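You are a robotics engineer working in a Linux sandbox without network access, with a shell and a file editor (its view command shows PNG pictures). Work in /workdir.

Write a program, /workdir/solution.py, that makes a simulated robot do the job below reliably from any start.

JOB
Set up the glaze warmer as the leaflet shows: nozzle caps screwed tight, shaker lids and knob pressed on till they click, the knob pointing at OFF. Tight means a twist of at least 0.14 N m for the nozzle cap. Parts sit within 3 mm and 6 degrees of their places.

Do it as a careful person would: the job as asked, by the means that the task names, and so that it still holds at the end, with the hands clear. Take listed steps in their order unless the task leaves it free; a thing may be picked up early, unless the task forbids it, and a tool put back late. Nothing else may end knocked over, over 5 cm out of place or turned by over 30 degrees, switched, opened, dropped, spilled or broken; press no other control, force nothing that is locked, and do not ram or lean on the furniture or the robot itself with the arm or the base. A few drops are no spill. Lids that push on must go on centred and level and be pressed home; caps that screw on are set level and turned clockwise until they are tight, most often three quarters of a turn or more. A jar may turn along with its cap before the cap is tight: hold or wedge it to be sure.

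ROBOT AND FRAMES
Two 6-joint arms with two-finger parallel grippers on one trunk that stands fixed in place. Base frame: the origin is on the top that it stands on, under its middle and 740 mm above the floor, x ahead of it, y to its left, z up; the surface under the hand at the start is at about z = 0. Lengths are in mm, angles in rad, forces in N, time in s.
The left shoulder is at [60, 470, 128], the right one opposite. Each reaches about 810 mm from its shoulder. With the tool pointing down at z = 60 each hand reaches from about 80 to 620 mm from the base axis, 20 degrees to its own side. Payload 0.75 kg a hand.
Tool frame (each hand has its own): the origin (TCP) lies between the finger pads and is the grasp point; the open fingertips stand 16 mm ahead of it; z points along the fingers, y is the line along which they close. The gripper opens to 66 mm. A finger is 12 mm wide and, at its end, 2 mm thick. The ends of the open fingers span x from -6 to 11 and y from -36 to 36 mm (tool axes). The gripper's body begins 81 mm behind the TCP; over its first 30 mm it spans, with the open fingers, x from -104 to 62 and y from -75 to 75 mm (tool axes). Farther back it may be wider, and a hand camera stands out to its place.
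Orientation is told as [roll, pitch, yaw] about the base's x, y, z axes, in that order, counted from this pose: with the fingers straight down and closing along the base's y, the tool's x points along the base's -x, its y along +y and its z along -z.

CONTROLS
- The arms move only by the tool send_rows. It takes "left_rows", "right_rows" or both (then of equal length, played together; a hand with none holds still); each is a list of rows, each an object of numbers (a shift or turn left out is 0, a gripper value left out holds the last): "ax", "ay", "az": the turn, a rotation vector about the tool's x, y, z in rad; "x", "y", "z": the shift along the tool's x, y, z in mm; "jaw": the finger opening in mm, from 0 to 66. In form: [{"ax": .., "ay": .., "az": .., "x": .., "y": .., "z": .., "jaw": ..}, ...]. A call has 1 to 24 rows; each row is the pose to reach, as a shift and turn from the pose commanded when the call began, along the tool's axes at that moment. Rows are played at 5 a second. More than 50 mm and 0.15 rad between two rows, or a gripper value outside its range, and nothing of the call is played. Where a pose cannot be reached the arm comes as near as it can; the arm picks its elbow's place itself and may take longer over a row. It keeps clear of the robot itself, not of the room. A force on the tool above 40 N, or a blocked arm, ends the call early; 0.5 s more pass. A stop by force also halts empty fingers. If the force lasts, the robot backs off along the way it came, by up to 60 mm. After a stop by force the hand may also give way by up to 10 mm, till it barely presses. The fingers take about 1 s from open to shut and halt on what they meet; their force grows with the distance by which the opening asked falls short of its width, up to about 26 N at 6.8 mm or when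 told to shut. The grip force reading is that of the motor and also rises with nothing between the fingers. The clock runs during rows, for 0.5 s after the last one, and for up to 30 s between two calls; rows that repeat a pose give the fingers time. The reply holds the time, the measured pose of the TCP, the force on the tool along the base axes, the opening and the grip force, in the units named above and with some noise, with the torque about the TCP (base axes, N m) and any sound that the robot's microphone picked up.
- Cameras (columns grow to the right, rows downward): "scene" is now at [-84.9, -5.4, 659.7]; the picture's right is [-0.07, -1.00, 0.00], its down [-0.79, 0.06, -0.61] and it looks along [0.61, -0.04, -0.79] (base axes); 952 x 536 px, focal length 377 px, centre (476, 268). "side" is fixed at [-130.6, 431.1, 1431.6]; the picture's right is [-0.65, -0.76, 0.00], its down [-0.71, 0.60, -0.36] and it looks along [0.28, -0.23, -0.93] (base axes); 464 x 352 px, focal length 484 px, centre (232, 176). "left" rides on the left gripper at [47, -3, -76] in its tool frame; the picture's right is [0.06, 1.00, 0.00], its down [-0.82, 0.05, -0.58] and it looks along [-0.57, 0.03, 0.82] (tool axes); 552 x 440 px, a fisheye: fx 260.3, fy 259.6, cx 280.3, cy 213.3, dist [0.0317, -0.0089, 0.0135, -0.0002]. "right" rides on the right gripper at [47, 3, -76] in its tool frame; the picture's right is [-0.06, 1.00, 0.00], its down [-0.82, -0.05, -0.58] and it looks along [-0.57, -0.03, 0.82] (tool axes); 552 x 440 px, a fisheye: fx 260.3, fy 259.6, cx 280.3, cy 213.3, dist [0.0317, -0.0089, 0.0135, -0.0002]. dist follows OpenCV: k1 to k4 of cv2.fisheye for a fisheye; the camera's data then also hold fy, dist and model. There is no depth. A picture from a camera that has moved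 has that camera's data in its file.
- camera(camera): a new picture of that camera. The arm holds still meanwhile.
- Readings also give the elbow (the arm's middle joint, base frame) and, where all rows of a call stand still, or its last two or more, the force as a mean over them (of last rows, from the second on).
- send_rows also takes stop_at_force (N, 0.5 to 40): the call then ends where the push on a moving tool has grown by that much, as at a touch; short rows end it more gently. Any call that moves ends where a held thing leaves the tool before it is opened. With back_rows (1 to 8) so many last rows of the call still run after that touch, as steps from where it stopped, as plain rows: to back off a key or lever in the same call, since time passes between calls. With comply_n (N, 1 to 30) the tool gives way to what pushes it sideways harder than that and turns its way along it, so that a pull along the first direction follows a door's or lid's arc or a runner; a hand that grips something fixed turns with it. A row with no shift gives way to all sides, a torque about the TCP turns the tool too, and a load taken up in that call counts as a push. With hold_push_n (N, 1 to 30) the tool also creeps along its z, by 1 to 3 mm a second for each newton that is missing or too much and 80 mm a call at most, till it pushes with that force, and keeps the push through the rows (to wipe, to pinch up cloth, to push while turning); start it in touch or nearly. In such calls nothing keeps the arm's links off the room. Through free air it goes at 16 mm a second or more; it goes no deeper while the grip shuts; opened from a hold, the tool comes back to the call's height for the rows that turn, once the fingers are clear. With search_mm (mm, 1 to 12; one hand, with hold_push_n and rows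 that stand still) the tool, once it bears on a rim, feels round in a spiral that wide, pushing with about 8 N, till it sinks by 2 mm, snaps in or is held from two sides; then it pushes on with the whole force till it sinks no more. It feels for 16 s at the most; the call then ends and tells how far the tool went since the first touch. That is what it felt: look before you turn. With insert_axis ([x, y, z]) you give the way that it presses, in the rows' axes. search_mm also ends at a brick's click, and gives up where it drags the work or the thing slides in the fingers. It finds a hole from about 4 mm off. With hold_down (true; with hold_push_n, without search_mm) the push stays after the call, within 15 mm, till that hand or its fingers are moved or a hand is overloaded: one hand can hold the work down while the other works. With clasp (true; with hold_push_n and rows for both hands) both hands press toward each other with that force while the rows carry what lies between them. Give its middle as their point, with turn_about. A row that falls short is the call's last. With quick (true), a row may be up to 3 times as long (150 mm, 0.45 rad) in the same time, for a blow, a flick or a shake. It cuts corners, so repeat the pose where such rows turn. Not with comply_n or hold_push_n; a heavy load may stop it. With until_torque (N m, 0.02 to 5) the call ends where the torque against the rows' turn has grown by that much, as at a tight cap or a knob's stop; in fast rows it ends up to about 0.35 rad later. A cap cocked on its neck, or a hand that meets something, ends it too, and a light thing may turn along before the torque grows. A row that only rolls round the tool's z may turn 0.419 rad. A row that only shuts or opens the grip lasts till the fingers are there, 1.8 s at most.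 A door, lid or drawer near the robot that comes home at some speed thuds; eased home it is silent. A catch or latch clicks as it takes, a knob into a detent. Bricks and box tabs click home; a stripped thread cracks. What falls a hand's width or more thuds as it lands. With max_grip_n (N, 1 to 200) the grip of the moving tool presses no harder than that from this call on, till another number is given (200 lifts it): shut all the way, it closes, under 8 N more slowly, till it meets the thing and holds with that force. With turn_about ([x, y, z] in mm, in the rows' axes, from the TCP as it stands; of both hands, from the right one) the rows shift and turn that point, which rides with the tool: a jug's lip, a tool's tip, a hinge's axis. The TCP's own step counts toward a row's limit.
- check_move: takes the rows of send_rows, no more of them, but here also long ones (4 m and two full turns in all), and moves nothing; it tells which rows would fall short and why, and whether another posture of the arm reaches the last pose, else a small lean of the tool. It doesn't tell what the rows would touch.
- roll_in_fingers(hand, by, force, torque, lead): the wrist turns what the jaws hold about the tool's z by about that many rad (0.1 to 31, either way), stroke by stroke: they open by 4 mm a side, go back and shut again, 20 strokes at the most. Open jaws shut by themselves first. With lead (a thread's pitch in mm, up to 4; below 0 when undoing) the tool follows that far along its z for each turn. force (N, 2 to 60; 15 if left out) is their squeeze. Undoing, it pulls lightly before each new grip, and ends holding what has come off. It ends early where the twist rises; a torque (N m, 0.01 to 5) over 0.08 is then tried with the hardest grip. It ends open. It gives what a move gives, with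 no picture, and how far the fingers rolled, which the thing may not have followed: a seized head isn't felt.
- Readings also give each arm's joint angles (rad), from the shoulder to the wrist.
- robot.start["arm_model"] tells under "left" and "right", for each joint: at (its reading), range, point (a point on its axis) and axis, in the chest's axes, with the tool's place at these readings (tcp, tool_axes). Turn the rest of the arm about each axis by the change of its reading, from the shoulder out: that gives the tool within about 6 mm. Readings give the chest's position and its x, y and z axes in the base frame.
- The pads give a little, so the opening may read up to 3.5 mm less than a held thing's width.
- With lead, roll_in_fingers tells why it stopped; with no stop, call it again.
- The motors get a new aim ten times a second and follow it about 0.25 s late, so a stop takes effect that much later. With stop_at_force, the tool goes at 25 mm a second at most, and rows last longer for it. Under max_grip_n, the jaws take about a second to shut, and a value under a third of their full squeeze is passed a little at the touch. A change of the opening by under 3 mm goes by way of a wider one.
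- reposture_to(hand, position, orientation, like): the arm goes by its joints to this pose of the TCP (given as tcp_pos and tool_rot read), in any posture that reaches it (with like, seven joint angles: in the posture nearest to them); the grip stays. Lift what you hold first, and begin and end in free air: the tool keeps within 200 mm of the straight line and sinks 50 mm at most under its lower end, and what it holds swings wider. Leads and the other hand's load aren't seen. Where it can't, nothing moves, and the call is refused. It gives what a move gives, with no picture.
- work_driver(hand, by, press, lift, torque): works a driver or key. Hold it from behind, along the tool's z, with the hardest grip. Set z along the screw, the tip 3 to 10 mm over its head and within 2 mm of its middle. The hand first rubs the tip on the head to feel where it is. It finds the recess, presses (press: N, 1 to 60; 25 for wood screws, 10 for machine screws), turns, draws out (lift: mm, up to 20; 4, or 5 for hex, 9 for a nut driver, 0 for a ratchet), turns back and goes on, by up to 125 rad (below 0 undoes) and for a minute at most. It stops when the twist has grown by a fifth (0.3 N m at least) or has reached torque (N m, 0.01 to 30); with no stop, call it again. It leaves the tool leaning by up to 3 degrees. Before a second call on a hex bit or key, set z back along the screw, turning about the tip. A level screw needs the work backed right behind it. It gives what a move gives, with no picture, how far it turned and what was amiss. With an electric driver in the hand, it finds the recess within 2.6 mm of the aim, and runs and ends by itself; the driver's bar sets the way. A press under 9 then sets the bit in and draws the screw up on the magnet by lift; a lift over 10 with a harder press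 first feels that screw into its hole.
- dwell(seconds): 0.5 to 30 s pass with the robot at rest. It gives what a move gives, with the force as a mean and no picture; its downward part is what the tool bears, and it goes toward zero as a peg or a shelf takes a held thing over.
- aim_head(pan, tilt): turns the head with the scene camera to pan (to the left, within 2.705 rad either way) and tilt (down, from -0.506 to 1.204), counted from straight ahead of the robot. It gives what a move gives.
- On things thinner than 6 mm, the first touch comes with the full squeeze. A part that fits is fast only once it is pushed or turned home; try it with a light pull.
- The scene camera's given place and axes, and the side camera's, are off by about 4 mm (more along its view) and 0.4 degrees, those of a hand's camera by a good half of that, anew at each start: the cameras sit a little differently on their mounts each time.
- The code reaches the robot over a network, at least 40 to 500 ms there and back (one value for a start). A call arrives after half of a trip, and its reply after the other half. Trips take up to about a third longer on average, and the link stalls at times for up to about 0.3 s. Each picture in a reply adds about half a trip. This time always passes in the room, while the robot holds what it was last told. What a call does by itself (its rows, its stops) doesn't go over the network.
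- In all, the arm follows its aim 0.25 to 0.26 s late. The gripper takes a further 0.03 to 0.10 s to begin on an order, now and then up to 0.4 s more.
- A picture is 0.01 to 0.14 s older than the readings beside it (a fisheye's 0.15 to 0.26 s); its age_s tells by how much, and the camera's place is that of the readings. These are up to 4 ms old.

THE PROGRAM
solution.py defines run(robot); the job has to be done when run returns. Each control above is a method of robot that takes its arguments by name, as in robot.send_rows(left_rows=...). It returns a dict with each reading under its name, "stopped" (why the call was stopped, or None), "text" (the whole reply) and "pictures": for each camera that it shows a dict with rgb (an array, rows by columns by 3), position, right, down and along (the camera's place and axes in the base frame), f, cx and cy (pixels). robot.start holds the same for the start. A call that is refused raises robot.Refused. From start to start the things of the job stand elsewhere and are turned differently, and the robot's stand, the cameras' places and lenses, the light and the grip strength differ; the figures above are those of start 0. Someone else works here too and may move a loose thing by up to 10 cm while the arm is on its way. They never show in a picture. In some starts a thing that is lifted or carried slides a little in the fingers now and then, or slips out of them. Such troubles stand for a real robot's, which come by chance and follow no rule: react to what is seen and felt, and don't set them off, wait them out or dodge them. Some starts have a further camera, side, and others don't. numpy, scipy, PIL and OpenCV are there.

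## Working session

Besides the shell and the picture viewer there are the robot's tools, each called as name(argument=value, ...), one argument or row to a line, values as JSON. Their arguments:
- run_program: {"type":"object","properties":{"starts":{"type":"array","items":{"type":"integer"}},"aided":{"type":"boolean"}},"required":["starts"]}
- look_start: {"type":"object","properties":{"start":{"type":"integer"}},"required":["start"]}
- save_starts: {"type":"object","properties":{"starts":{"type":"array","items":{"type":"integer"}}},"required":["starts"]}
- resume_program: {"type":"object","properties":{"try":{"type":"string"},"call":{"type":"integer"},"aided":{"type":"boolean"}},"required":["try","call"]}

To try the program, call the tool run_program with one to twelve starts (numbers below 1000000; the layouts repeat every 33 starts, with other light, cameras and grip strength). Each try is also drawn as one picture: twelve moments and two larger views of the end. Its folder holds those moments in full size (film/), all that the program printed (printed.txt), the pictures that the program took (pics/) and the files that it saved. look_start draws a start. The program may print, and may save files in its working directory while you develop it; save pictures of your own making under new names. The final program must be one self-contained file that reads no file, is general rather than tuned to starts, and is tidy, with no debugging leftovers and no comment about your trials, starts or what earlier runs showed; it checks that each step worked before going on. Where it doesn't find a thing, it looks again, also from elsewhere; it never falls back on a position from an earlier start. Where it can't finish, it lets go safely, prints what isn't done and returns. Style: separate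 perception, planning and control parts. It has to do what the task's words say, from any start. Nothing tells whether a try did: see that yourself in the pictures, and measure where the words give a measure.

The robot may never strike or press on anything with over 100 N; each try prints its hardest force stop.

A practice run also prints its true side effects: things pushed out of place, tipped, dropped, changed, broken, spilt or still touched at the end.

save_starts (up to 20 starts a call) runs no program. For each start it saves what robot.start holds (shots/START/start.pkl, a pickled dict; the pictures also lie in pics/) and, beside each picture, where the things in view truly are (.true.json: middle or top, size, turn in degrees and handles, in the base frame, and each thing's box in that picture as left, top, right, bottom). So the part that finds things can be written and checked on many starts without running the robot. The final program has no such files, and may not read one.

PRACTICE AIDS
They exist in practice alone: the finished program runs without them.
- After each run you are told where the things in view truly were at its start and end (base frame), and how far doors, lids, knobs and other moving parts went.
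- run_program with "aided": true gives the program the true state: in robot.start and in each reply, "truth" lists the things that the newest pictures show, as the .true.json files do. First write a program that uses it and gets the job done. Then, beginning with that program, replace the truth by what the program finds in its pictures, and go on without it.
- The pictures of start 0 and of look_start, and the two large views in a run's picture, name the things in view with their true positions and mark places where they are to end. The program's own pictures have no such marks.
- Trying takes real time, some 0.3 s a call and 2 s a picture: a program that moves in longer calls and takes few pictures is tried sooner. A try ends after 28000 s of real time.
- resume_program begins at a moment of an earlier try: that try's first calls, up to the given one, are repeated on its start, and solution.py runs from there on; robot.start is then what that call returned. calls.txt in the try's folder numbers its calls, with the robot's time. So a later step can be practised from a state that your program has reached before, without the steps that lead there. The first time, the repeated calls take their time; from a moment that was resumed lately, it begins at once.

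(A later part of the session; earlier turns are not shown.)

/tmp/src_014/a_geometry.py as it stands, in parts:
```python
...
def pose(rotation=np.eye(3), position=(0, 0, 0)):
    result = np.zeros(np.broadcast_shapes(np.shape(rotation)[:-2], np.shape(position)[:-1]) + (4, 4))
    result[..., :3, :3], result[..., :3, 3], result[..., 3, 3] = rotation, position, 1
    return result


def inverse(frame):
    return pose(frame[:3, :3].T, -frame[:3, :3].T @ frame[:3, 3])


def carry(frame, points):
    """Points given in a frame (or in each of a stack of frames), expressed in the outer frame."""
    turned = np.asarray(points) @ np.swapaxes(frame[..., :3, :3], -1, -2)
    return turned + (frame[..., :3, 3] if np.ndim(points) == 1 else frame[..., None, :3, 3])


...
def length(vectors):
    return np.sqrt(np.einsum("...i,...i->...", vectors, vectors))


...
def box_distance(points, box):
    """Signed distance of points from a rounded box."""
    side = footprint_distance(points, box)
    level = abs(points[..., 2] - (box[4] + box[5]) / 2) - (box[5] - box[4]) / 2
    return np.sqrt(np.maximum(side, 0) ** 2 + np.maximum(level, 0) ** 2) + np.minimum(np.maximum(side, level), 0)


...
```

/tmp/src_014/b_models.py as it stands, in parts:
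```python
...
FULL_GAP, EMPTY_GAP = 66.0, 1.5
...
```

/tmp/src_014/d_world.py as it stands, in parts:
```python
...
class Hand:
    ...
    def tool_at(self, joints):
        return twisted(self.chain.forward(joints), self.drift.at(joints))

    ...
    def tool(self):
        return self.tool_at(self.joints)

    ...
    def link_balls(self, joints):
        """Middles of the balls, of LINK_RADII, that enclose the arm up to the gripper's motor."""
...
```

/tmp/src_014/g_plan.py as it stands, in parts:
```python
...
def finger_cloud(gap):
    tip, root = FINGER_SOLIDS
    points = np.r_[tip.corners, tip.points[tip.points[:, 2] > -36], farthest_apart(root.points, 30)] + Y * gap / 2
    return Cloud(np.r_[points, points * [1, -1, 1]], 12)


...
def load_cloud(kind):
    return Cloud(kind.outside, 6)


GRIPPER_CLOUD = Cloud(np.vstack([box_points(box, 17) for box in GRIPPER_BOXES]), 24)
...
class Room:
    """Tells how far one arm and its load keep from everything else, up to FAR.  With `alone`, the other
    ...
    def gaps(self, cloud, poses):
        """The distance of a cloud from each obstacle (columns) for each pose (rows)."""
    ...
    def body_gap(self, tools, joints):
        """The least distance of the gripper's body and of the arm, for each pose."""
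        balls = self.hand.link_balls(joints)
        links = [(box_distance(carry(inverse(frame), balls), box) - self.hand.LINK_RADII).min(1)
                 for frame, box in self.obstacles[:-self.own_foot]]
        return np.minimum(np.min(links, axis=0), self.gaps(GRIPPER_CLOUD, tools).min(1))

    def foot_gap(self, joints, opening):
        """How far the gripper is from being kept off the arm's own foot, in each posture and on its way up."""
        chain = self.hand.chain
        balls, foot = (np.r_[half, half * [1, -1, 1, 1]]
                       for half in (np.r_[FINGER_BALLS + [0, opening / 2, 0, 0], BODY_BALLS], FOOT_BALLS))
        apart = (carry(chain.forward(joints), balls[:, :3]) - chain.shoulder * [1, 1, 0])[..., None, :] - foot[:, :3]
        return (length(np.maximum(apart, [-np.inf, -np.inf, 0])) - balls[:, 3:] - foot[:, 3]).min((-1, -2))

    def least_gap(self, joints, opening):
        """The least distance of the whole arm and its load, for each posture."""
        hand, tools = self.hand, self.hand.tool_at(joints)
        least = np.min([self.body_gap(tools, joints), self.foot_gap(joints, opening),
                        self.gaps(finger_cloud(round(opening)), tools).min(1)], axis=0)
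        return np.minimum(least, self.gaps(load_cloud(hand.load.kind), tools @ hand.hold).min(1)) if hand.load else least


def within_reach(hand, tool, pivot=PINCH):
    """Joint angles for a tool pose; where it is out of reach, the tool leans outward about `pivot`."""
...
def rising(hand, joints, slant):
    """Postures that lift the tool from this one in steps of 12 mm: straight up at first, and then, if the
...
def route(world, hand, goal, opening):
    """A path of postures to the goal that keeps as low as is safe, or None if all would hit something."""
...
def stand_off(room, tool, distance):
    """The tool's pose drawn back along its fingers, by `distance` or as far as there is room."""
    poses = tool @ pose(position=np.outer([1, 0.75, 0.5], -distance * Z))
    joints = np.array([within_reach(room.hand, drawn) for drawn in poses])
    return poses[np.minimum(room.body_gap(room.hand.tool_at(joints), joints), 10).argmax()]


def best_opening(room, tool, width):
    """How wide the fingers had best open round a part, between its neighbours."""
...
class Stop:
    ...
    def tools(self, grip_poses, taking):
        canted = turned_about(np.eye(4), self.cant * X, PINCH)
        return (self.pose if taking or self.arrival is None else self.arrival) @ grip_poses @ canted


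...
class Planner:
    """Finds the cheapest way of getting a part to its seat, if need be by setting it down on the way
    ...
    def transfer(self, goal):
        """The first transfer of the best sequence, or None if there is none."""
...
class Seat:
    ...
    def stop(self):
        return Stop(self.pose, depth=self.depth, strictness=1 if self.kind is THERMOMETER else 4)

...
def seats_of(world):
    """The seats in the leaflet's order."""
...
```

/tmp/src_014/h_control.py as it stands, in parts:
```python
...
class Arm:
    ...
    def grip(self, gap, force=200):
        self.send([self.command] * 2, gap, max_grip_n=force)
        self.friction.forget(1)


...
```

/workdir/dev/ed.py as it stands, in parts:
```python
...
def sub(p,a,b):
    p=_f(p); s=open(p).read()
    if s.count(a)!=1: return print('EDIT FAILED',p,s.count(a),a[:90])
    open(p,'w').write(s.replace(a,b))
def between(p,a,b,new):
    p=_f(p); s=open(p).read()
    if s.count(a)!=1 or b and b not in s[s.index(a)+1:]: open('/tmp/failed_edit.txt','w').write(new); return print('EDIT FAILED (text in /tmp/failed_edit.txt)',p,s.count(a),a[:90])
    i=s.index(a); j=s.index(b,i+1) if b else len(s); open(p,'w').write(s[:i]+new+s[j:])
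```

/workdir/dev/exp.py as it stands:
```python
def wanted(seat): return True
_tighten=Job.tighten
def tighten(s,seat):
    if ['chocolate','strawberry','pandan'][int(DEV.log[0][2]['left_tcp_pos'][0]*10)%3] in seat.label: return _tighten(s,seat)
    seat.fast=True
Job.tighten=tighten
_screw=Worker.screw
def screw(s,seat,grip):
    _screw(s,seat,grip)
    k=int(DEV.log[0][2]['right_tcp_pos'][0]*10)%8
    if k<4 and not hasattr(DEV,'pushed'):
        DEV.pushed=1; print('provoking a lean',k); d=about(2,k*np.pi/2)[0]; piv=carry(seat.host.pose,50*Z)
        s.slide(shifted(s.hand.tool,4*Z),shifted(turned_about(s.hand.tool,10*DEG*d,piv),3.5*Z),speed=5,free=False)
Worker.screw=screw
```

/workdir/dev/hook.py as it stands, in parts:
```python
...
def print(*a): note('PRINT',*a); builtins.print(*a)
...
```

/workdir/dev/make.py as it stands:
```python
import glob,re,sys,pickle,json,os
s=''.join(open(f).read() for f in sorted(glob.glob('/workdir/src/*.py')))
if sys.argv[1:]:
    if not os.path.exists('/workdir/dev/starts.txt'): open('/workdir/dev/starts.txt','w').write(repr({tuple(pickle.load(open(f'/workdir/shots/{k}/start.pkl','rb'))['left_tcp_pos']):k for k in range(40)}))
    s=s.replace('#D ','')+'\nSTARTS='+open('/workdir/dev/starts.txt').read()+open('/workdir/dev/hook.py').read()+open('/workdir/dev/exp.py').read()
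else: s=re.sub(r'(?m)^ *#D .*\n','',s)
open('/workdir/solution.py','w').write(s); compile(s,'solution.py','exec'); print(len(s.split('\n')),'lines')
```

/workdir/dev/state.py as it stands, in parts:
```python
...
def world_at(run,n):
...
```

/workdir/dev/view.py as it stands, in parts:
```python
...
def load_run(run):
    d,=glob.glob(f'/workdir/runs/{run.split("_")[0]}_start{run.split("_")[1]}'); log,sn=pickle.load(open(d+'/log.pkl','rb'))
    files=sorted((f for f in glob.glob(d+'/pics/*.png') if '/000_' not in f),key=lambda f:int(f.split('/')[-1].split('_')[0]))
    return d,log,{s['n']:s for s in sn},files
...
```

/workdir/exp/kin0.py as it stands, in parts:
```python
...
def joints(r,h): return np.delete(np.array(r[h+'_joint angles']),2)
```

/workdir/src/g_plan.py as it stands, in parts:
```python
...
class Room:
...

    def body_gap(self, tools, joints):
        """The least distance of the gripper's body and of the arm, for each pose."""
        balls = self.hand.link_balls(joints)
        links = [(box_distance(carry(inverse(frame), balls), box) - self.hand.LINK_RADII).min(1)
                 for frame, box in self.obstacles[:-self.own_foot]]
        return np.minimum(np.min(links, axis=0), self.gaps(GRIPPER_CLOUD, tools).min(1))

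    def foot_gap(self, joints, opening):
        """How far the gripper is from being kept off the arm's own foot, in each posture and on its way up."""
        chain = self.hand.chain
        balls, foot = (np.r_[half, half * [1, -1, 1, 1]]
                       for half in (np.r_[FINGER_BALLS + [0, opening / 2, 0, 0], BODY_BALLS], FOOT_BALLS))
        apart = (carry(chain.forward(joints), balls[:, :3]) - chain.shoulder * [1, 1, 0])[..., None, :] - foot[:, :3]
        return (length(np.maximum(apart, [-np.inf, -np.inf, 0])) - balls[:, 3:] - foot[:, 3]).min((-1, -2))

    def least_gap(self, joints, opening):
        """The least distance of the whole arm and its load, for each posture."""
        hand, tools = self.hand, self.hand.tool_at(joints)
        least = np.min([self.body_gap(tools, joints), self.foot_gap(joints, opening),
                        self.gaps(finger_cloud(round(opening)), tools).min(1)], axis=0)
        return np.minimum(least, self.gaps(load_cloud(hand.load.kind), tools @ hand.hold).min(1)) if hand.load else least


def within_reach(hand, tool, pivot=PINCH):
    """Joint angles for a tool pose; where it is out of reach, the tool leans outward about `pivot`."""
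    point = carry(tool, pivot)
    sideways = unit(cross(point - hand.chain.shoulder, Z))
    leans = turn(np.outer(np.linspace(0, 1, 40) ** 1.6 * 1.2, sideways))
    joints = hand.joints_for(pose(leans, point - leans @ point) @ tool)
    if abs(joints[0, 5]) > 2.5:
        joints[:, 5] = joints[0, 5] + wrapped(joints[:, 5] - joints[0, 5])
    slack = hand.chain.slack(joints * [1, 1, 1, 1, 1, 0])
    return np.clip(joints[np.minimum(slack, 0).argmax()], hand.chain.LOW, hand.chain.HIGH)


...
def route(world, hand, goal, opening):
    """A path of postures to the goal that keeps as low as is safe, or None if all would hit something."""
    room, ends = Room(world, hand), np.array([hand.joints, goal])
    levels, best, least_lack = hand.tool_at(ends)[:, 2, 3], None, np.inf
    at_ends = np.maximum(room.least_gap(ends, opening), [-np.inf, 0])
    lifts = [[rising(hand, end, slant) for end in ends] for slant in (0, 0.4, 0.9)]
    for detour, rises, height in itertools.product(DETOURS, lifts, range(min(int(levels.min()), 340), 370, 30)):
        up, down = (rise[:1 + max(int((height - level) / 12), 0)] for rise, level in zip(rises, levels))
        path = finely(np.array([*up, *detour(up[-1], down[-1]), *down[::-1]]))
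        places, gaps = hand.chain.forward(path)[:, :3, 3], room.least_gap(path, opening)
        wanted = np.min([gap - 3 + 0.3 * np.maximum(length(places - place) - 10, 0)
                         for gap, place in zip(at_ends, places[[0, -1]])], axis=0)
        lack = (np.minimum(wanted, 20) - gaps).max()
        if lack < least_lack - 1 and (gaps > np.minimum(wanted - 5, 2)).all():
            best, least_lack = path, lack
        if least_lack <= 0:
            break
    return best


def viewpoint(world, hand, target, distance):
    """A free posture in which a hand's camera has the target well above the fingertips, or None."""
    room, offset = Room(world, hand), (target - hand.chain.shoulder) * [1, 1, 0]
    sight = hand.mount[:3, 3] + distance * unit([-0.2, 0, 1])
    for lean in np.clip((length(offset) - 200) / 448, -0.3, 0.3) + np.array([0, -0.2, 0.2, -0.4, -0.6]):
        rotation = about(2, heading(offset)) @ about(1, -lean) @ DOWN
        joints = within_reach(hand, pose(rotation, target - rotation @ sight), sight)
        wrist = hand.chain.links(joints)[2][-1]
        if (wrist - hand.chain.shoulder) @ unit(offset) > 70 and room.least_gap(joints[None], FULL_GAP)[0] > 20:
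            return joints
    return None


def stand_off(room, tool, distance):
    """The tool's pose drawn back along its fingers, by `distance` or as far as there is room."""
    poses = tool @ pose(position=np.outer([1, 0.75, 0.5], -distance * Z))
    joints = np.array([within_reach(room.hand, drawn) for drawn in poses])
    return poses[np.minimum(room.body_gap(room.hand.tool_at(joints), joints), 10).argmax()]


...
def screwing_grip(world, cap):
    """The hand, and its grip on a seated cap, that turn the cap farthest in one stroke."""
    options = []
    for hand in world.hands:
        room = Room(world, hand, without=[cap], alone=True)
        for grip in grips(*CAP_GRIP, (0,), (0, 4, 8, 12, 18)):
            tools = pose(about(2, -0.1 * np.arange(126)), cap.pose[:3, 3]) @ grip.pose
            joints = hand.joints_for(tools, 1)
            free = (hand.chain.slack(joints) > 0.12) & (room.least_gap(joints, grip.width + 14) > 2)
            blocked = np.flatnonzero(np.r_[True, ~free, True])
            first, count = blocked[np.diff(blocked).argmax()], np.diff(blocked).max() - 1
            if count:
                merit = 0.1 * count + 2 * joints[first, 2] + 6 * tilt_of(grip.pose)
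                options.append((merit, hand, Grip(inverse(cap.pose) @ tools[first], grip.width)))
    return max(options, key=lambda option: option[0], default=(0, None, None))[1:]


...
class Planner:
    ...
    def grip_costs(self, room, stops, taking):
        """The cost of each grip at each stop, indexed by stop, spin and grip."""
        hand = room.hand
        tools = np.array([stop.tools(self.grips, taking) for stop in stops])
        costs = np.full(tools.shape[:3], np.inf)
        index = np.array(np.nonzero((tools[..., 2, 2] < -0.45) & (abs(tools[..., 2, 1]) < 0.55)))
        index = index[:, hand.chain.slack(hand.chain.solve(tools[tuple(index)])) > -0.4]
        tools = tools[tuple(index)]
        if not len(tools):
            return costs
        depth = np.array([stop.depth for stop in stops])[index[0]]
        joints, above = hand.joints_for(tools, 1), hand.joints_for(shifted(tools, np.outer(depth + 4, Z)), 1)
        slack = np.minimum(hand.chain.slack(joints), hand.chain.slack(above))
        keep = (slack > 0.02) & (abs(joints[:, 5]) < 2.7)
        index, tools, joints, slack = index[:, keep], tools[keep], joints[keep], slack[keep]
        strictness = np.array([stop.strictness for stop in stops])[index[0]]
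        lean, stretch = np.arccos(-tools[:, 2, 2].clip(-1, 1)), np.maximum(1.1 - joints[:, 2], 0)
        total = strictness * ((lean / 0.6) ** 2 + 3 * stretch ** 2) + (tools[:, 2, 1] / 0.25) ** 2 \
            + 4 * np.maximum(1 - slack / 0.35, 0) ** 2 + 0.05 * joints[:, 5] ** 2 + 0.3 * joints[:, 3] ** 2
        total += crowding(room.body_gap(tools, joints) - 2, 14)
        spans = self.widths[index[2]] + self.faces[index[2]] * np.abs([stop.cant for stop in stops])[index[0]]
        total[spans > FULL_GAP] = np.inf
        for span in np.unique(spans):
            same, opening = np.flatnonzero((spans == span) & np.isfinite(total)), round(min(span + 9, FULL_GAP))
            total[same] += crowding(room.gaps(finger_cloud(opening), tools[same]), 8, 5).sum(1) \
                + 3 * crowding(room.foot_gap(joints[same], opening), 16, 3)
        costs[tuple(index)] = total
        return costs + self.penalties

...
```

```bash
cd /workdir; sed -n 150,279p src/c_picture.py; cat dev/ed.py dev/state.py
```

```text
    def __len__(self):
        return len(self.points)

    def trace(self):
        """Pixel positions and unit normals of the contour's pieces at the present poses."""
        pixels = self.picture.project(carry(self.body.pose, self.points))
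        along = unit(self.picture.project(carry(self.body.pose, self.points + 0.1 * self.tangents)) - pixels)
        return pixels, along[:, ::-1] * [1, -1]

    def scan(self, reach):
        """Finds the edges within `reach` pixels across each piece: their offsets and strengths (0 to 1)."""
        self.pixels, self.normals = self.trace()
        steps = np.arange(-reach - 1.5, reach + 1.6, self.STEP)
        across = self.pixels[:, None] + steps[:, None] * self.normals[:, None]
        along = (self.normals[:, ::-1] * [1, -1])[:, None]
        values = sum(sample(self.picture.contrast, across + shift * along) for shift in (-1.2, 0, 1.2)) / 3
        slope = length(values[:, 4:] + values[:, 3:-1] - values[:, 1:-3] - values[:, :-4]) / 3
        before, here, after = slope[:, :-2], slope[:, 1:-1], slope[:, 2:]
        peak = (here > before) & (here >= after) & self.picture.shows(across[:, 3:-3])
        self.offsets = steps[3:-3] + peak * self.STEP * (after - before) / np.maximum(4 * here - 2 * (before + after), 1e-6)
        self.strengths = peak * here ** 2 / (here ** 2 + (EDGE_SLOPE * values[:, 3:-3, 0]) ** 2)
        colours = nearest(self.picture.colours, across)
        # Close to a camera things lie in the gripper's shade, so their colours tell less.
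        leeway = np.clip(130 / length(carry(self.body.pose, self.points) - self.picture.eye) - 0.5, 0.1, 0.7)[:, None]
        for side, beside in enumerate((colours[:, :-6], colours[:, 6:])):
            own, other = self.materials[:, side, None], self.materials[:, 1 - side, None]
            self.strengths *= np.where(own >= 0, leeway + (1 - leeway) * PALETTE.plausible[beside, own],
                                       1 - 0.3 * PALETTE.plausible[beside, other])

    def match(self, blur):
        """For each piece, the way to its likeliest edge (pixels), the weight of that match, and how
        the piece moves across the picture per mm."""
        points, moved, rates = displacement(self)
        gaps = self.offsets - moved[:, None]
        odds = self.strengths ** 2 * np.exp(-0.5 * (gaps / blur) ** 2)
        total = odds.sum(1) + 1e-9
        return points, (odds * gaps).sum(1) / total, total / (total + 0.1), rates

    def support(self, blur=1.2):
        """The share of the contour that lies on edges of the picture.  Creases may well be invisible."""
        if not len(self):
            return 0.0
        self.scan(2.5)
        found = (np.minimum(1.5 * self.strengths, 1) * np.exp(-0.5 * (self.offsets / blur) ** 2)).max(1)
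        return float(np.average(found, weights=self.extent * np.where(np.equal(*self.materials.T), 0.15 + 0.5 * found, 1)))


class Holes:
    """The dark holes in a lid's top as they show in a picture; they are matched like a contour."""
    GRID = lattice(np.arange(-20, 20, 0.25), np.arange(-20, 20, 0.25), [LID_TOP]).reshape(160, 160, 3)

    def __init__(self, picture, body):
        self.picture, self.body, self.points = picture, body, np.zeros((0, 3))
        pixels = picture.project(carry(body.pose, self.GRID))
        grey = sample(picture.contrast, pixels)[..., 0]
        shade = cv2.GaussianBlur(grey, (0, 0), 2.5) / cv2.GaussianBlur(grey, (0, 0), 6)
        ringed = cv2.erode(cv2.GaussianBlur(grey, (0, 0), 2), disc(9) - np.pad(disc(7), 2)) > 1.03 * grey
        spots = self.GRID[(shade == cv2.erode(shade, disc(8))) & (shade < 0.96) & ringed & picture.shows(pixels)]
        if len(spots) < 12:
            return
        offsets = (spots - spots[:, None]) @ [1, 1j, 0]
        radii = np.minimum(np.rint(abs(offsets) / HOLE_PITCH), 2) * HOLE_PITCH
        phases = np.angle((radii * np.exp(12j * np.angle(offsets))).sum(1, keepdims=True)) / 12
        ideal = radii * np.exp(1j * (np.angle(offsets) - wrapped(np.angle(offsets) - phases, np.pi / 6)))
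        closeness = np.maximum(1.8 - abs(ideal - offsets), 0)
        middle = closeness.sum(1).argmax()
        found = closeness[middle] > 0
        if found.sum() >= 14:
            self.points = np.repeat([(hole.real, hole.imag, LID_TOP) for hole in ideal[middle, found]], 2, axis=0)
            self.pixels = np.repeat(picture.project(carry(body.pose, spots[found])), 2, axis=0)
            self.normals, self.extent = np.tile(np.eye(2), (found.sum(), 1)), np.full(len(self.points), np.inf)

    def __len__(self):
        return len(self.points)

    def match(self, blur):
        points, moved, rates = displacement(self)
        return points, -moved, 3 / (1 + (moved / (2 * blur)) ** 2), rates


def displacement(contour):
    """Where a contour's points are now, how far they have moved across it in the picture since it was
    scanned, and how far they move per mm."""
    points = carry(contour.body.pose, contour.points)
    pixels = contour.picture.project(points[:, None] + np.r_[[[0, 0, 0]], 0.05 * np.eye(3)])
    moved = np.einsum("nij,nj->ni", pixels - contour.pixels[:, None], contour.normals)
    return points, moved[:, 0], (moved[:, 1:] - moved[:, :1]) / 0.05


def fit(pairs, free, scenery, blurs, ties=(), means=None):
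    """Moves the `free` pictures and bodies so that the contours of the (picture, body) `pairs` come to
    lie on edges.  Their poses (or `means`) and doubts are the prior and are replaced by the result.
    `blurs` are the match widths in pixels, coarse to fine.  A tie is (body, function) where the function gives
    the gradient and the value, in standard deviations, of a quantity that should be zero."""
    slots = {id(item): slice(6 * k, 6 * k + 6) for k, item in enumerate(free)}
    priors = [(item, (means or {}).get(item, item.pose), np.linalg.inv(item.doubt)) for item in free]
    for blur in blurs:
        contours = [Contour(picture, body, scenery, 700 if len(body.solids) > 5 else 220) for picture, body in pairs]
        contours = [contour for contour in contours if len(contour) > 3]
        for contour in contours:
            contour.scan(np.ceil(2.5 * blur + 1))
        contours += filter(len, (Holes(picture, body) for picture, body in pairs
                                 if body.solids is LID.solids and picture.scale_at(body.pose[:3, 3]) > 1.3))
        for _ in range(4):
            matrix, pull = np.zeros((6 * len(free),) * 2), np.zeros(6 * len(free))
            for item, mean, information in priors:
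                slot = slots[id(item)]
                matrix[slot, slot] += information
                pull[slot] -= information @ twist_between(mean, item.pose)
            for item, function in ties:
                gradient, value = function(item)
                slot = slots[id(item)]
                matrix[slot, slot] += np.outer(gradient, gradient)
                pull[slot] -= gradient * value
            for contour in contours:
                points, gaps, weights, rates = contour.match(blur)
                rows = np.zeros((len(points), len(pull)))
                for item, sign in ((contour.body, 1), (contour.picture, -1)):
                    if id(item) in slots:
                        rows[:, slots[id(item)]] = sign * np.c_[cross(points - item.pose[:3, 3], rates), rates]
                weights = weights * np.minimum(contour.extent / 8, 1) / (0.3 + 0.25 * blur) ** 2
                matrix += rows.T @ (rows * weights[:, None])
                pull += rows.T @ (gaps * weights)
            step = np.linalg.solve(matrix, pull)
            for item in free:
                item.pose = twisted(item.pose, step[slots[id(item)]])
    covariance = np.linalg.inv(matrix)
    for item in free:
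        item.doubt = covariance[slots[id(item)], slots[id(item)]]

import glob
def _f(p): return glob.glob('/workdir/src/'+(p+'m' if p=='b_' else p)+'*.py')[0] if '/' not in p else p
def sub(p,a,b):
    p=_f(p); s=open(p).read()
    if s.count(a)!=1: return print('EDIT FAILED',p,s.count(a),a[:90])
    open(p,'w').write(s.replace(a,b))
def between(p,a,b,new):
    p=_f(p); s=open(p).read()
    if s.count(a)!=1 or b and b not in s[s.index(a)+1:]: open('/tmp/failed_edit.txt','w').write(new); return print('EDIT FAILED (text in /tmp/failed_edit.txt)',p,s.count(a),a[:90])
    i=s.index(a); j=s.index(b,i+1) if b else len(s); open(p,'w').write(s[:i]+new+s[j:])
"""world as it was after a look"""
from view import *
UN=np.r_[DEG,DEG,DEG,1,1,1]
def world_at(run,n):
    d,log,sn,files=load_run(run); p,s,parts,w=snap(run,n); W=World(log[0][2]); W.parts=parts; W.warmer=w; W.leaflet=Thing(LEAFLET,s['leaflet'])
    for t,q in zip(parts,s['parts']): t.doubt=q[3]
    m=[r for _,_,r in log[:n] if 'left_tcp_pos' in r][-1]
    for h in W.hands: h.read(m)
    h=W.hands[s['cam']=='right']; h.mount=s['mount']; h.hold=s['hold']; h.seized=s['seized']; h.load=None if s['load'] is None else parts[s['load']]
    h.drift.learn(h.joints,(np.zeros(6),spread(3*DEG,10)),(twist_between(h.chain.forward(h.joints),p.pose@inverse(h.mount)),spread(.1*DEG,.2)))
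    return W,h,p
```

```bash
cd /workdir; export OMP_NUM_THREADS=1; grep -n -E "PRINT|route|PLAN|TEXT" runs/014_start84/notes.txt | sed -n 1,70p | cut -c1-190; grep -h -o -E "heard[^|]{0,60}" runs/014_*/calls.txt | sort | uniq -c | sort -rn | head; python3 - <<'E'
import pickle,glob,collections
c=collections.Counter()
for f in glob.glob('/workdir/runs/01[34]_*/log.pkl'):
    try: log=pickle.load(open(f,'rb'))
    except Exception as e: print(f,e); continue
    log=log if isinstance(log,list) else log[0] if isinstance(log,tuple) else log['log']
    for n,a,r in log:
        if r.get('heard'): c[repr(r['heard'])]+=1
print(c)
E
```

```text
3:6 11  route left gap 25.0 top 368
6:8 15  route left gap 25.0 top 245
9:10 18  route left gap 25.0 top 232
12:12 22  route left gap 25.0 top 238
15:14 24  route left gap 25.0 top 369
17:15 28  route right gap 25.0 top 367
20:17 31  route right gap 25.0 top 237
23:19 34  route right gap 25.0 top 229
26:21 37  route right gap 25.0 top 245
29:23 40  route right gap 25.0 top 369
47:24 43 PLAN water insert left final cost 0.9 lean 12 12 [506.7 331.1  54.8]
48:24 43  route left gap 25.0 top 373
62:32 86  route left gap 23.1 top 202
100:50 114 PLAN well plate left final cost 3.7 lean 0 0 [368.7 261.9  31.6]
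101:50 114  route left gap 25.0 top 177
114:56 125  route left gap 20.7 top 173
158:74 152 PLAN thermometer right final cost 2.9 lean 39 38 [ 582.5 -340.3    9.5]
159:74 152  route left gap 25.0 top 369
161:75 158  route right gap 25.0 top 369
172:81 168  route right gap 25.0 top 226
205:96 191 PLAN chocolate bottle left [151.7 281.7  21.0] cost 14.9 lean 20 20 [122.3 311.5  21.0]
206:96 191  route right gap 25.0 top 369
208:97 199  route left gap 25.0 top 370
219:103 209  route left gap 1.8 top 46
231:111 221 PLAN chocolate bottle left [130.0  80.0   0.0] cost 8.9 lean 45 45 [113.1 230.3  21.3]
232:111 221 PRINT the left arm finds no free way
233:111 221 PLAN chocolate bottle left [130.0  80.0   0.0] cost 8.9 lean 45 45 [113.1 230.3  21.3]
234:111 221 PRINT the left arm finds no free way
235:111 221 PLAN chocolate bottle left final cost 9.3 lean 45 45 [113.1 230.3  21.3]
236:111 221 PRINT the left arm finds no free way
237:111 221 PLAN chocolate bottle left final cost 10.3 lean 45 45 [113.1 230.3  21.3]
238:111 221 PRINT the left arm finds no free way
239:111 221 PLAN chocolate bottle left [110.0 160.0   0.0] cost 10.9 lean 30 60 [113.1 230.3  21.3]
240:111 221  route left gap -0.5 top 84
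246:114 258 PRINT the chocolate bottle isn't where it was
247:114 258 PLAN chocolate bottle left [110.0 160.0   0.0] cost 10.5 lean 30 60 [ 82.6 253.6  20.7]
248:114 258  route left gap 25.0 top 82
259:120 270  route left gap 25.0 top 106
271:129 286 PLAN chocolate bottle left final cost 3.5 lean 15 15 [111.1 160.0  59.3]
272:129 286  route left gap 25.0 top 372
281:135 304  route left gap 25.0 top 241
318:152 329 PLAN strawberry bottle left [151.7 281.7  21.0] cost 22.0 lean 14 0 [221.0 509.8  20.9]
319:152 329  route left gap 25.0 top 228
330:158 345  route left gap 12.9 top 372
342:167 370 PLAN strawberry bottle left [130.0 -80.0   0.0] cost 10.9 lean 45 45 [113.6 240.6  21.0]
343:167 370  route left gap -13.5 top 58
349:170 378 PRINT the strawberry bottle isn't where it was
350:170 378 PLAN strawberry bottle left [130.0 -80.0   0.0] cost 10.7 lean 42 45 [ 84.0 276.6  32.6]
351:170 378  route left gap 15.7 top 77
362:176 390  route left gap 25.0 top 372
374:185 406 PLAN strawberry bottle left final cost 2.0 lean 15 15 [129.9 -82.8  59.2]
375:185 406  route left gap 20.3 top 169
386:191 418  route left gap 25.0 top 270
422:208 443 PLAN pandan bottle left final cost 4.5 lean 30 30 [282.1 208.4  71.3]
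423:208 443  route left gap 25.0 top 195
432:213 452  route left gap 25.0 top 305
467:230 474 PLAN nozzle cap right final cost 6.0 lean 30 30 [ 451.7 -236.8   32.9]
468:230 474  route left gap 25.0 top 369
470:231 480  route right gap 25.0 top 374
479:236 489  route right gap 25.0 top 201
511:250 510 PLAN nozzle cap right final cost 2.6 lean 15 15 [ 415.4 -316.9   33.0]
512:250 510  route right gap 24.3 top 211
526:258 523  route right gap 25.0 top 197
550:268 538 PLAN nozzle cap right final cost 1.3 lean 7 7 [ 426.7 -384.3   33.0]
551:268 538  route right gap 25.0 top 221
562:274 550  route right gap 25.0 top 201
590:286 567 PLAN cap of the pandan bottle right final cost 0 lean 0
591:286 567  route right gap 25.0 top 234
766:376 738 PLAN red shaker right [170.0 220.0   0.0] cost 9.0 lean 45 45 [ 165.7 -239.2   19.9]
767:376 738  route right gap 22.2 top 220
Counter({"'snap'": 98, "'pop'": 7, "'thud'": 4})
```

```bash
cd /workdir; cat dev/hosts.py; sed -n 1,40p dev/view.py | cut -c1-220
```

```text
import sys; sys.path.insert(0,'/workdir/dev')
from lib import *
import re
rows=[]
for r in sys.argv[1:]:
  for d in sorted(glob.glob(f'/workdir/runs/{r}_*')):
    try: log,snaps=pickle.load(open(d+'/log.pkl','rb'))
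    except Exception: continue
    sn={s['n']:s for s in snaps}; ns=sorted(sn)
    pl=[t['centre'] for t in log[0][2]['truth'] if t['name']=='well plate'][0]; origin=np.array([pl[0]-45,pl[1]-285,0])
    for l in open(d+'/notes.txt'):
        m=re.match(r'(\d+) \d+\s+PECK lid of the (\w+) shaker (\d) (\S+) (\S+)',l)
        if not m: continue
        n=int(m[1]); k=['red','yellow','blue'].index(m[2]); n0=ns[ns.index(n)-1]
        s=sn[n0]; P=inverse(s['warmer'])@s['parts'][5+k][0]
        tr=[t for t in log[n0][2]['truth'] if m[2] in t['name']]
        if not tr: continue
        t=np.subtract(tr[0]['centre'],origin)[:2]-RINGS[k][:2]
        s1=sn[n]; L=inverse(s1['warmer'])@s1['parts'][s1['load']][0]
        tl=min((np.subtract(x['centre'],origin) for x in log[n][2]['truth'] if x['name']=='shaker lid'),key=lambda c:length(c-carry(L,8*Z)))
        rows.append((d[-11:],k,int(m[3]),float(m[4]),float(m[5]),t,carry(P,60*Z)[:2]-RINGS[k][:2],P[:2,3]-RINGS[k][:2],L[:2,3]-RINGS[k][:2],tl[:2]-RINGS[k][:2]))
first=[r for r in rows if r[2]==0]
T=np.array([r[5] for r in first]); E=np.array([r[6] for r in first]); F=np.array([r[7] for r in first])
ok=length(E)<3
print(len(first),'true mean',T[ok].mean(0),'sd',T[ok].std(0),'top-true',(E-T)[ok].mean(0),(E-T)[ok].std(0),'foot-true',(F-T)[ok].mean(0),(F-T)[ok].std(0),'half',(F/2-T)[ok].std(0))
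for k in range(3): print(k,T[ok&(np.array([r[1] for r in first])==k)].mean(0),E[ok&(np.array([r[1] for r in first])==k)].mean(0))
good=np.array([r[8] for r in rows if r[4]<-2.8]); print('lid est when in',good.mean(0),good.std(0))
for r in first:
    if r[4]>-2.8: print(r[:5],'true',r[5],'top',r[6],'foot',r[7],'lid est',r[8],'lid true',r[9])
import collections
b=collections.defaultdict(list)
for r in first: b[min(int(length(r[6]-good.mean(0))/.4),6)].append(r[4]<-2.8)
for k in sorted(b): print('aim off nominal %.1f'%(k*.4),len(b[k]),np.mean(b[k]).round(2))
"""python3 dev/view.py run call[,call..] [crop x0,y0,x1,y1] [scale] [raw]"""
import sys; sys.path.insert(0,'/workdir/dev')
from lib import *
import functools
@functools.cache
def load_run(run):
    d,=glob.glob(f'/workdir/runs/{run.split("_")[0]}_start{run.split("_")[1]}'); log,sn=pickle.load(open(d+'/log.pkl','rb'))
    files=sorted((f for f in glob.glob(d+'/pics/*.png') if '/000_' not in f),key=lambda f:int(f.split('/')[-1].split('_')[0]))
    return d,log,{s['n']:s for s in sn},files
def snap(run,n):
    d,log,sn,files=load_run(run); s=sn[n]; data=dict(log[n][2]['pictures'][s['cam']]); data['rgb']=cv2.imread(files[s['npic']-1])[...,::-1].copy()
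    p=Picture(data); p.pose=s['pose']; p.doubt=s['doubt']
    kinds=(INSERT, PLATE, *BOTTLES, *SHAKERS, KNOB, THERMOMETER, *[CAP, LID] * 3)
    parts=[Thing(k,q[0]) for k,q in zip(kinds,s['parts'])]
    for t,q in zip(parts,s['parts']): t.known,t.seated=q[1:3]
    return p,s,parts,Thing(WARMER,s['warmer'])
if __name__=='__main__':
    a=sys.argv; crop=[int(x) for x in a[3].split(',')] if len(a)>3 and a[3]!='-' else [0,0,552,440]; sc=float(a[4]) if len(a)>4 else 1; mode=a[5] if len(a)>5 else 'd'
    ims=[]
    for n in a[2].split(','):
        run=a[1]
        if ':' in n: run,n=n.split(':')
        p,s,parts,w=snap(run,int(n))
        for m in mode:
            im=draw(p,[w]+[t for t in parts if t.known] if m=='d' else [],sc); im=im[int(crop[1]*sc):int(crop[3]*sc),int(crop[0]*sc):int(crop[2]*sc)].copy(); cv2.putText(im,n,(4,16),0,.55,(0,255,255),2); ims.append(im)
    k=max(1,min(len(ims),1700//ims[0].shape[1])); ims+=[ims[0]*0]*(-len(ims)%k)
    cv2.imwrite('/workdir/v/a.png',np.vstack([np.hstack(ims[i:i+k]) for i in range(0,len(ims),k)]))
```

```bash
cd /workdir; export OMP_NUM_THREADS=1; cat > /tmp/r1.py <<'E'
import sys; sys.path.insert(0,'/workdir/dev')
from state import *
for n,k in ((110,2),(166,3)):
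    d,log,sn,files=load_run('014_84'); n=max(x for x in sn if x<=n+1)
    W,h,p=world_at('014_84',n); part=W.parts[k]
    seats=seats_of(W); seat=[s for s in seats if s.kind is part.kind][0]
    t=Planner(W,part).transfer(seat.stop()); room=Room(W,h,without=[part]); tool=part.pose@t.grip.pose
    goal=within_reach(h,stand_off(room,tool,65)); op=best_opening(room,tool,t.grip.width+t.grip.spare)
    print(n,part.centre,'gap',h.gap,'op',op,'spare',t.grip.spare,'standoff',length(h.tool_at(goal)[:3,3]-tool[:3,3]))
    print(' joints',h.joints,goal)
    R=Room(W,h); ends=np.array([h.joints,goal]); tools=h.tool_at(ends); o=max(op,h.gap)
    print(' tcp',tools[:,:3,3],'\n body',R.body_gap(tools,ends),'foot',R.foot_gap(ends,o),'finger',R.gaps(finger_cloud(round(o)),tools).min(1))
    g=R.gaps(GRIPPER_CLOUD,tools); print(' gripper',g.min(1),[R.obstacles[i][1] for i in g.argmin(1)])
    path=route(W,h,goal,o); print(' route',None if path is None else R.least_gap(path,o).round(0))
E
python3 /tmp/r1.py; sed -n 219,231p runs/014_start84/notes.txt | cut -c1-230;  sed -n 331,349p runs/014_start84/notes.txt | cut -c1-230
```

```text
111 [113.11 230.33  21.26] gap 63.4 op 64.0 spare 0.0 standoff 32.49999943269051
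 joints [ 0.99 -0.34  2.59  0.39  0.77  1.54] [ 1.77  0.32  1.98 -0.39  1.51 -0.39]
 tcp [[137.44 256.2   55.16]
 [ 84.08 199.57  49.53]] 
 body [-0.75  8.79] foot [ 49.27 122.13] finger [11.07 11.33]
 gripper [25.    8.79] [array([-2000.,  2000., -2000.,  2000.,  -500.,     0.,     0.]), (-90, 0, -45, 45, 0, 720, 45)]
 route None
167 [113.57 240.59  20.97] gap 64.6 op 64.0 spare 0.0 standoff 32.50000241547093
 joints [ 1.35 -0.36  2.55 -0.08  0.82  2.19] [ 1.79  0.3   2.03 -0.4   1.5  -0.39]
 tcp [[125.46 256.99  59.33]
 [ 84.06 210.22  49.17]] 
 body [-18.22  16.71] foot [ 51.66 110.74] finger [13.79 11.82]
 gripper [25.   16.71] [array([-2000.,  2000., -2000.,  2000.,  -500.,     0.,     0.]), (-90, 0, -45, 45, 0, 720, 45)]
 route [-18. -10.  -1.   3.  -2.  -8. -11. -13. -14. -15. -13. -11.  -9.  -5.  -3.   1.   4.   7.  10.  11.  12.]
103 209  route left gap 1.8 top 46
104 212   mv l 11 dq [ 101.8 -160.7   71.1  222.8 -214.5  934.7] miss [ 3.9 -2.8  2.2 -3.7  2.1  4.3] lead [  1.6 -22.4  -0.5   5.2  -4.4   0.8] +-++-+ free F11
105 212    load 0.88 [ 0.0  0.3 -0.0  0.0  0.1 -0.1] 0.88 [ 0.1  0.3  0.1  0.0  0.1 -0.1]
105 212    look l [-0.3  3.4 -0.1  6.4  0.5  6.8] sd [0.5 0.5 0.4 1.2 3.1 1.0] warm0.95 
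105 212    pic 35 chocolate bottle true [-214.0  265.0   40.0] tilt 90 yaw -15.0 est-true [-0.5 -0.5  8.4] tilt 87.2
105 212   steer [  0.3  -3.6   0.3   0.6  -0.8 -15.6]
106 214   mv l 6 dq [  57.3   32.2   37.7  -36.1 -124.7   51.5] miss [ 4.3 -3.5 -3.3  0.2 -0.1  9.8] lead [ -0.7   6.2   3.1   4.5  -4.1 -12.4] ++++-- free F12
107 215   mv l 2 dq [ -0.1  20.6   8.0  13.8 -25.5 -18.0] miss [  0.1 -10.3  -5.2   0.1   6.9   4.9] lead [ -0.8  15.8   7.3   4.5 -11.1 -10.8] 0+++-- touch F27
108 217   mv l 3 dq [ -0.3  31.7  12.6  15.3 -32.2 -24.5] miss [  2.3 -27.9  -7.2   3.2   7.1  14.9] lead [ -2.7  33.1   9.3   1.4 -11.2 -20.8] 0+++-- touch F38
110 221   mv l 4 dq [-49.8 -97.2 -31.1 -52.1 131.6  26.0] miss [-6.2  2.9 -4.2 -5.3  4.6  0.6] lead [  0.2 -23.3  -6.0   2.6  -1.9   0.2] ----++ free F10
111 221    look l [ 1.2 -2.1  0.9 -2.0 -4.4 -8.3] sd [0.2 0.1 0.2 0.3 1.5 0.2] warm0.87 choc0.83 
111 221    pic 36 chocolate bottle true [-211.0  257.0   21.0] tilt 90 yaw 46.0 est-true [ 0.3 -3.2  0.3] tilt 89.8
111 221 PLAN chocolate bottle left [130.0  80.0   0.0] cost 8.9 lean 45 45 [113.1 230.3  21.3]
160 361   mv l 42 dq [1434.9  -41.3  -80.1   -9.3 -130.1 3711.2] miss [ 1.6 -9.9  0.4  1.7  8.3 -0.4] lead [ -0.4 -18.2   0.8  -0.5  -9.3   1.7] +-+--+ free F12
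161 361    load 0.88 [-6.3 -0.4  0.1  0.1 -0.8  1.2] 0.90 [-8.1 -0.4  0.1  0.1 -0.6  1.1]
161 361    look l [-0.3 -0.4 -0.2 -5.4 -3.4  3.8] sd [0.3 0.2 0.3 0.7 2.2 0.6] warm0.84 
161 361    pic 51 strawberry bottle true [-217.0  265.0   43.0] tilt 91 yaw 134.0 est-true [-1.9 -5.1  2.3] tilt 90.5
161 361   steer [ -4.4  -3.7   0.3   4.8   3.9 -15.8]
162 363   mv l 6 dq [  17.8  -28.3   95.2  -67.9 -155.7   69.8] miss [-5.6  3.5  2.7  3.7  1.9 -5.9] lead [ 1.0  2.9 -1.9 -4.1 -6.0  7.6] -++--+ free F5
163 364   mv l 2 dq [ -0.0  13.8   6.9  -2.0 -20.6   2.8] miss [-2.6 -2.2  0.5  1.1  1.5 -1.7] lead [ 3.6  5.4 -1.7 -4.1 -7.0  6.1] 0++0-0 touch F6
164 366   mv l 2 dq [  2.6  16.4   6.1  -3.2 -22.4   4.5] miss [-2.6 -5.1 -2.8  2.9  0.6 -2.7] lead [ 2.8  8.2  1.6 -6.0 -6.0  7.2] 0++0-+ touch F15
166 370   mv l 4 dq [  6.2 -92.5 -39.2  10.1 131.7  -8.4] miss [ 0.9  5.5 -5.0 -5.4  1.0  5.6] lead [ -0.7 -23.0  -9.4   8.1   2.8  -8.8] +--++- free F11
167 370    look l [ 0.6  0.4  0.6  3.8 -1.4 -1.9] sd [0.1 0.1 0.1 0.3 1.2 0.2] warm0.86 stra0.94 
167 370    pic 52 strawberry bottle true [-211.0  268.0   21.0] tilt 90 yaw 135.0 est-true [ 0.7 -4.0 -0.0] tilt 89.9
167 370 PLAN strawberry bottle left [130.0 -80.0   0.0] cost 10.9 lean 45 45 [113.6 240.6  21.0]
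167 370  route left gap -13.5 top 58
169 378   mv l 27 dq [  457.1   678.1  -516.4  -325.4   647.9 -2535.5] miss [-8.3 -4.8 -0.7  3.1 -3.0 -6.5] lead [ 7.8 -2.0 -9.1 -4.3  5.9 -0.3] ++--+- free F11
170 378    look l [-0.1  1.3  0.2 -0.5  0.5  5.2] sd [0.2 0.3 0.2 1.0 1.1 0.8] warm0.90 stra0.04 pand0.93 
170 378    look l [-0.2  1.5  0.1 -0.9  1.7  6.5] sd [0.2 0.3 0.2 1.2 1.3 1.1] warm0.91 pand0.94 
170 378    MISSED strawberry bottle refound [ 84.0 276.6  32.6] focus
170 378    pic 53 strawberry bottle true [-233.0  298.0   21.0] tilt 90 yaw 102.0 est-true [-6.7  2.1 11.6] tilt 87.1
170 378 PRINT the strawberry bottle isn't where it was
```

```bash
cd /workdir; export OMP_NUM_THREADS=1; cat > /tmp/e1.py <<'E'
import sys; sys.path.insert(0,'/workdir/dev')
from ed import *
between('g_','    def body_gap(self','    def foot_gap','''    def body_gaps(self, tools, joints):
        """The distances of the arm, and of the gripper's body, from each obstacle for each pose."""
        balls = self.hand.link_balls(joints)
        links = [(box_distance(carry(inverse(frame), balls), box) - self.hand.LINK_RADII).min(1)
                 for frame, box in self.obstacles[:-self.own_foot]]
        return np.c_[np.transpose(links), self.gaps(GRIPPER_CLOUD, tools)]

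''')
between('g_','    def least_gap(self','def within_reach','''    def all_gaps(self, joints, opening):
        """The distances of all pieces of the arm and of its load from each obstacle, for each posture."""
        hand, tools = self.hand, self.hand.tool_at(joints)
        gaps = np.c_[self.body_gaps(tools, joints), self.foot_gap(joints, opening),
                     self.gaps(finger_cloud(round(opening)), tools)]
        return np.c_[gaps, self.gaps(load_cloud(hand.load.kind), tools @ hand.hold)] if hand.load else gaps


''')
sub('g_','at_ends = np.maximum(room.least_gap(ends, opening), [-np.inf, 0])','at_ends = np.maximum(room.all_gaps(ends, opening), [[-np.inf], [0]])')
sub('g_','room.least_gap(path, opening)','room.all_gaps(path, opening)')
sub('g_','np.maximum(length(places - place) - 10, 0)\n','np.maximum(length(places - place) - 10, 0)[:, None]\n')
sub('g_','room.least_gap(joints[None], FULL_GAP)[0] > 20','room.all_gaps(joints[None], FULL_GAP).min() > 20')
sub('g_','room.body_gap(room.hand.tool_at(joints), joints), 10','room.body_gaps(room.hand.tool_at(joints), joints).min(1), 10')
sub('g_','(room.least_gap(joints, grip.width + 14) > 2)','(room.all_gaps(joints, grip.width + 14).min(1) > 2)')
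sub('g_','room.body_gap(tools, joints) - 2','room.body_gaps(tools, joints).min(1) - 2')
sub('i_','.least_gap(path','.all_gaps(path')
E
python3 /tmp/e1.py; grep -n "least_gap\|body_gap(" src/*.py dev/*.py | cut -c1-140; python3 dev/make.py dev; sed -i 's/R.body_gap(tools,ends)/R.body_gaps(tools,ends).min(1)/; s/R.least_gap(path,o).round(0)/(R.all_gaps(path,o).min(1).round(0),h.tool_at(path)[:,2,3].round(0))/' /tmp/r1.py; python3 /tmp/r1.py
```

```text
dev/noway.py:10:            print(' body',room.body_gap(ts,up),'\n foot',room.foot_gap(up,opening),'\n fing',room.gaps(finger_cloud(round(op
dev/t.py:8:        q=J.viewpoint(hand,t,330); print(q,hand.tool_at(q)[:3,3],Room(W,hand).least_gap(q[None],66))
dev/why.py:16:    print(np.c_[q*10,room.body_gap(tools,q),room.gaps(GRIPPER_CLOUD,tools).argmin(1),fg.min(1),fg.argmin(1),np.arccos(-tools[:
2853 lines
111 [113.11 230.33  21.26] gap 63.4 op 64.0 spare 0.0 standoff 32.49999943269051
 joints [ 0.99 -0.34  2.59  0.39  0.77  1.54] [ 1.77  0.32  1.98 -0.39  1.51 -0.39]
 tcp [[137.44 256.2   55.16]
 [ 84.08 199.57  49.53]] 
 body [-0.75  8.79] foot [ 49.27 122.13] finger [11.07 11.33]
 gripper [25.    8.79] [array([-2000.,  2000., -2000.,  2000.,  -500.,     0.,     0.]), (-90, 0, -45, 45, 0, 720, 45)]
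 route None
167 [113.57 240.59  20.97] gap 64.6 op 64.0 spare 0.0 standoff 32.50000241547093
 joints [ 1.35 -0.36  2.55 -0.08  0.82  2.19] [ 1.79  0.3   2.03 -0.4   1.5  -0.39]
 tcp [[125.46 256.99  59.33]
 [ 84.06 210.22  49.17]] 
 body [-18.22  16.71] foot [ 51.66 110.74] finger [13.79 11.82]
 gripper [25.   16.71] [array([-2000.,  2000., -2000.,  2000.,  -500.,     0.,     0.]), (-90, 0, -45, 45, 0, 720, 45)]
 route None
```

```bash
cd /workdir; export OMP_NUM_THREADS=1; cat >> /tmp/r1.py <<'E'
    g=R.all_gaps(ends,o); c=g[0].argmin(); print(' col',c,len(R.obstacles),R.obstacles[c][1],R.obstacles[c][0][:3,3])
    b=h.link_balls(h.joints); fr,box=R.obstacles[c]; print((box_distance(carry(inverse(fr),b),box)-h.LINK_RADII).round(0))
    for sl in (0,.4,.9):
      for e in ends:
        up=rising(h,e,sl); g=R.all_gaps(up,o); print(' ',sl,g.min(1).round(0).astype(int),g.argmin(1)[g.min(1).argmin()])
E
python3 /tmp/r1.py | grep -v -E "joints|tcp|gripper|body"
```

```text
111 [113.11 230.33  21.26] gap 63.4 op 64.0 spare 0.0 standoff 32.49999943269051
 [ 84.08 199.57  49.53]] 
 route None
 col 1 72 [-2000.  2000.   617.  2000.     0.  2000.     0.] [324.52 -22.89  -0.  ]
[ 75.  64.  53.  43.  32.  21.  10.  -1.  48.  76. 104. 132. 160. 188. 216. 244. 243. 247. 251.]
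  0 [ -1  -9 -16 -22 -28 -33 -37 -40 -43 -46 -47 -49 -50 -50 -51 -50 -50 -49 -48 -47 -45 -43 -40 -37 -34] 1
  0 [ 9  9  9  9  9  9  9  9  9  9  9  9  9  9  9  9  9  9  9 12 14 16 20 23 25 25] 137
  0.4 [ -1  -9 -16 -19 -20 -22 -22 -22 -22 -21 -20 -18 -16 -13 -11  -7  -4   0   5  10  15  21  25  25  25] 1
  0.4 [  9   9   9   6   3   0  -4  -7 -10 -13 -16 -20 -23 -26 -29 -32 -36 -39 -39 -41 -43 -43 -43 -41 -41 -41] 137
  0.9 [ -1  -9 -16 -14 -11  -7  -3   1   6  12  18  25  25  25  25  25  25  25  25  25  25  25  25  25  25] 1
  0.9 [  9   9   9   2  -6 -12 -20 -26 -34 -41 -41 -44 -43 -41 -36 -35 -36 -36 -35 -37 -37 -41 -44 -46 -46 -45] 68
167 [113.57 240.59  20.97] gap 64.6 op 64.0 spare 0.0 standoff 32.50000241547093
 [ 84.06 210.22  49.17]] 
 route None
 col 1 72 [-2000.  2000.   617.  2000.     0.  2000.     0.] [324.52 -22.89  -0.  ]
[ 73.  60.  47.  34.  21.   8.  -5. -18.  38.  72. 106. 140. 174. 208. 242. 276. 272. 273. 275.]
  0 [-18 -27 -34 -40 -46 -51 -55 -58 -61 -63 -65 -66 -67 -67 -67 -67 -66 -65 -63 -61 -58 -56 -52 -49 -45] 1
  0 [12 17 17 17 17 17 17 17 17 17 17 17 17 17 17 17 17 17 17 18 24 25 25 25 25 25] 167
  0.4 [-18 -27 -34 -35 -36 -36 -36 -35 -34 -32 -29 -27 -23 -20 -16 -11  -7  -1   4  10  17  24  25  25  25] 1
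  0.4 [ 12  17  17  13  10   6   3   0  -3  -6  -9 -12 -15 -18 -22 -25 -27 -31 -33 -33 -34 -34 -35 -36 -39 -39] 137
  0.9 [-18 -27 -34 -29 -24 -19 -13  -6   1   8  16  24  25  25  25  25  25  25  25  25  25  25  25  25  25] 1
  0.9 [ 12  17  17   9   2  -5 -12 -19 -26 -33 -40 -43 -46 -45 -43 -41 -40 -40 -40 -39 -41 -42 -45 -47 -46 -46] 68
```

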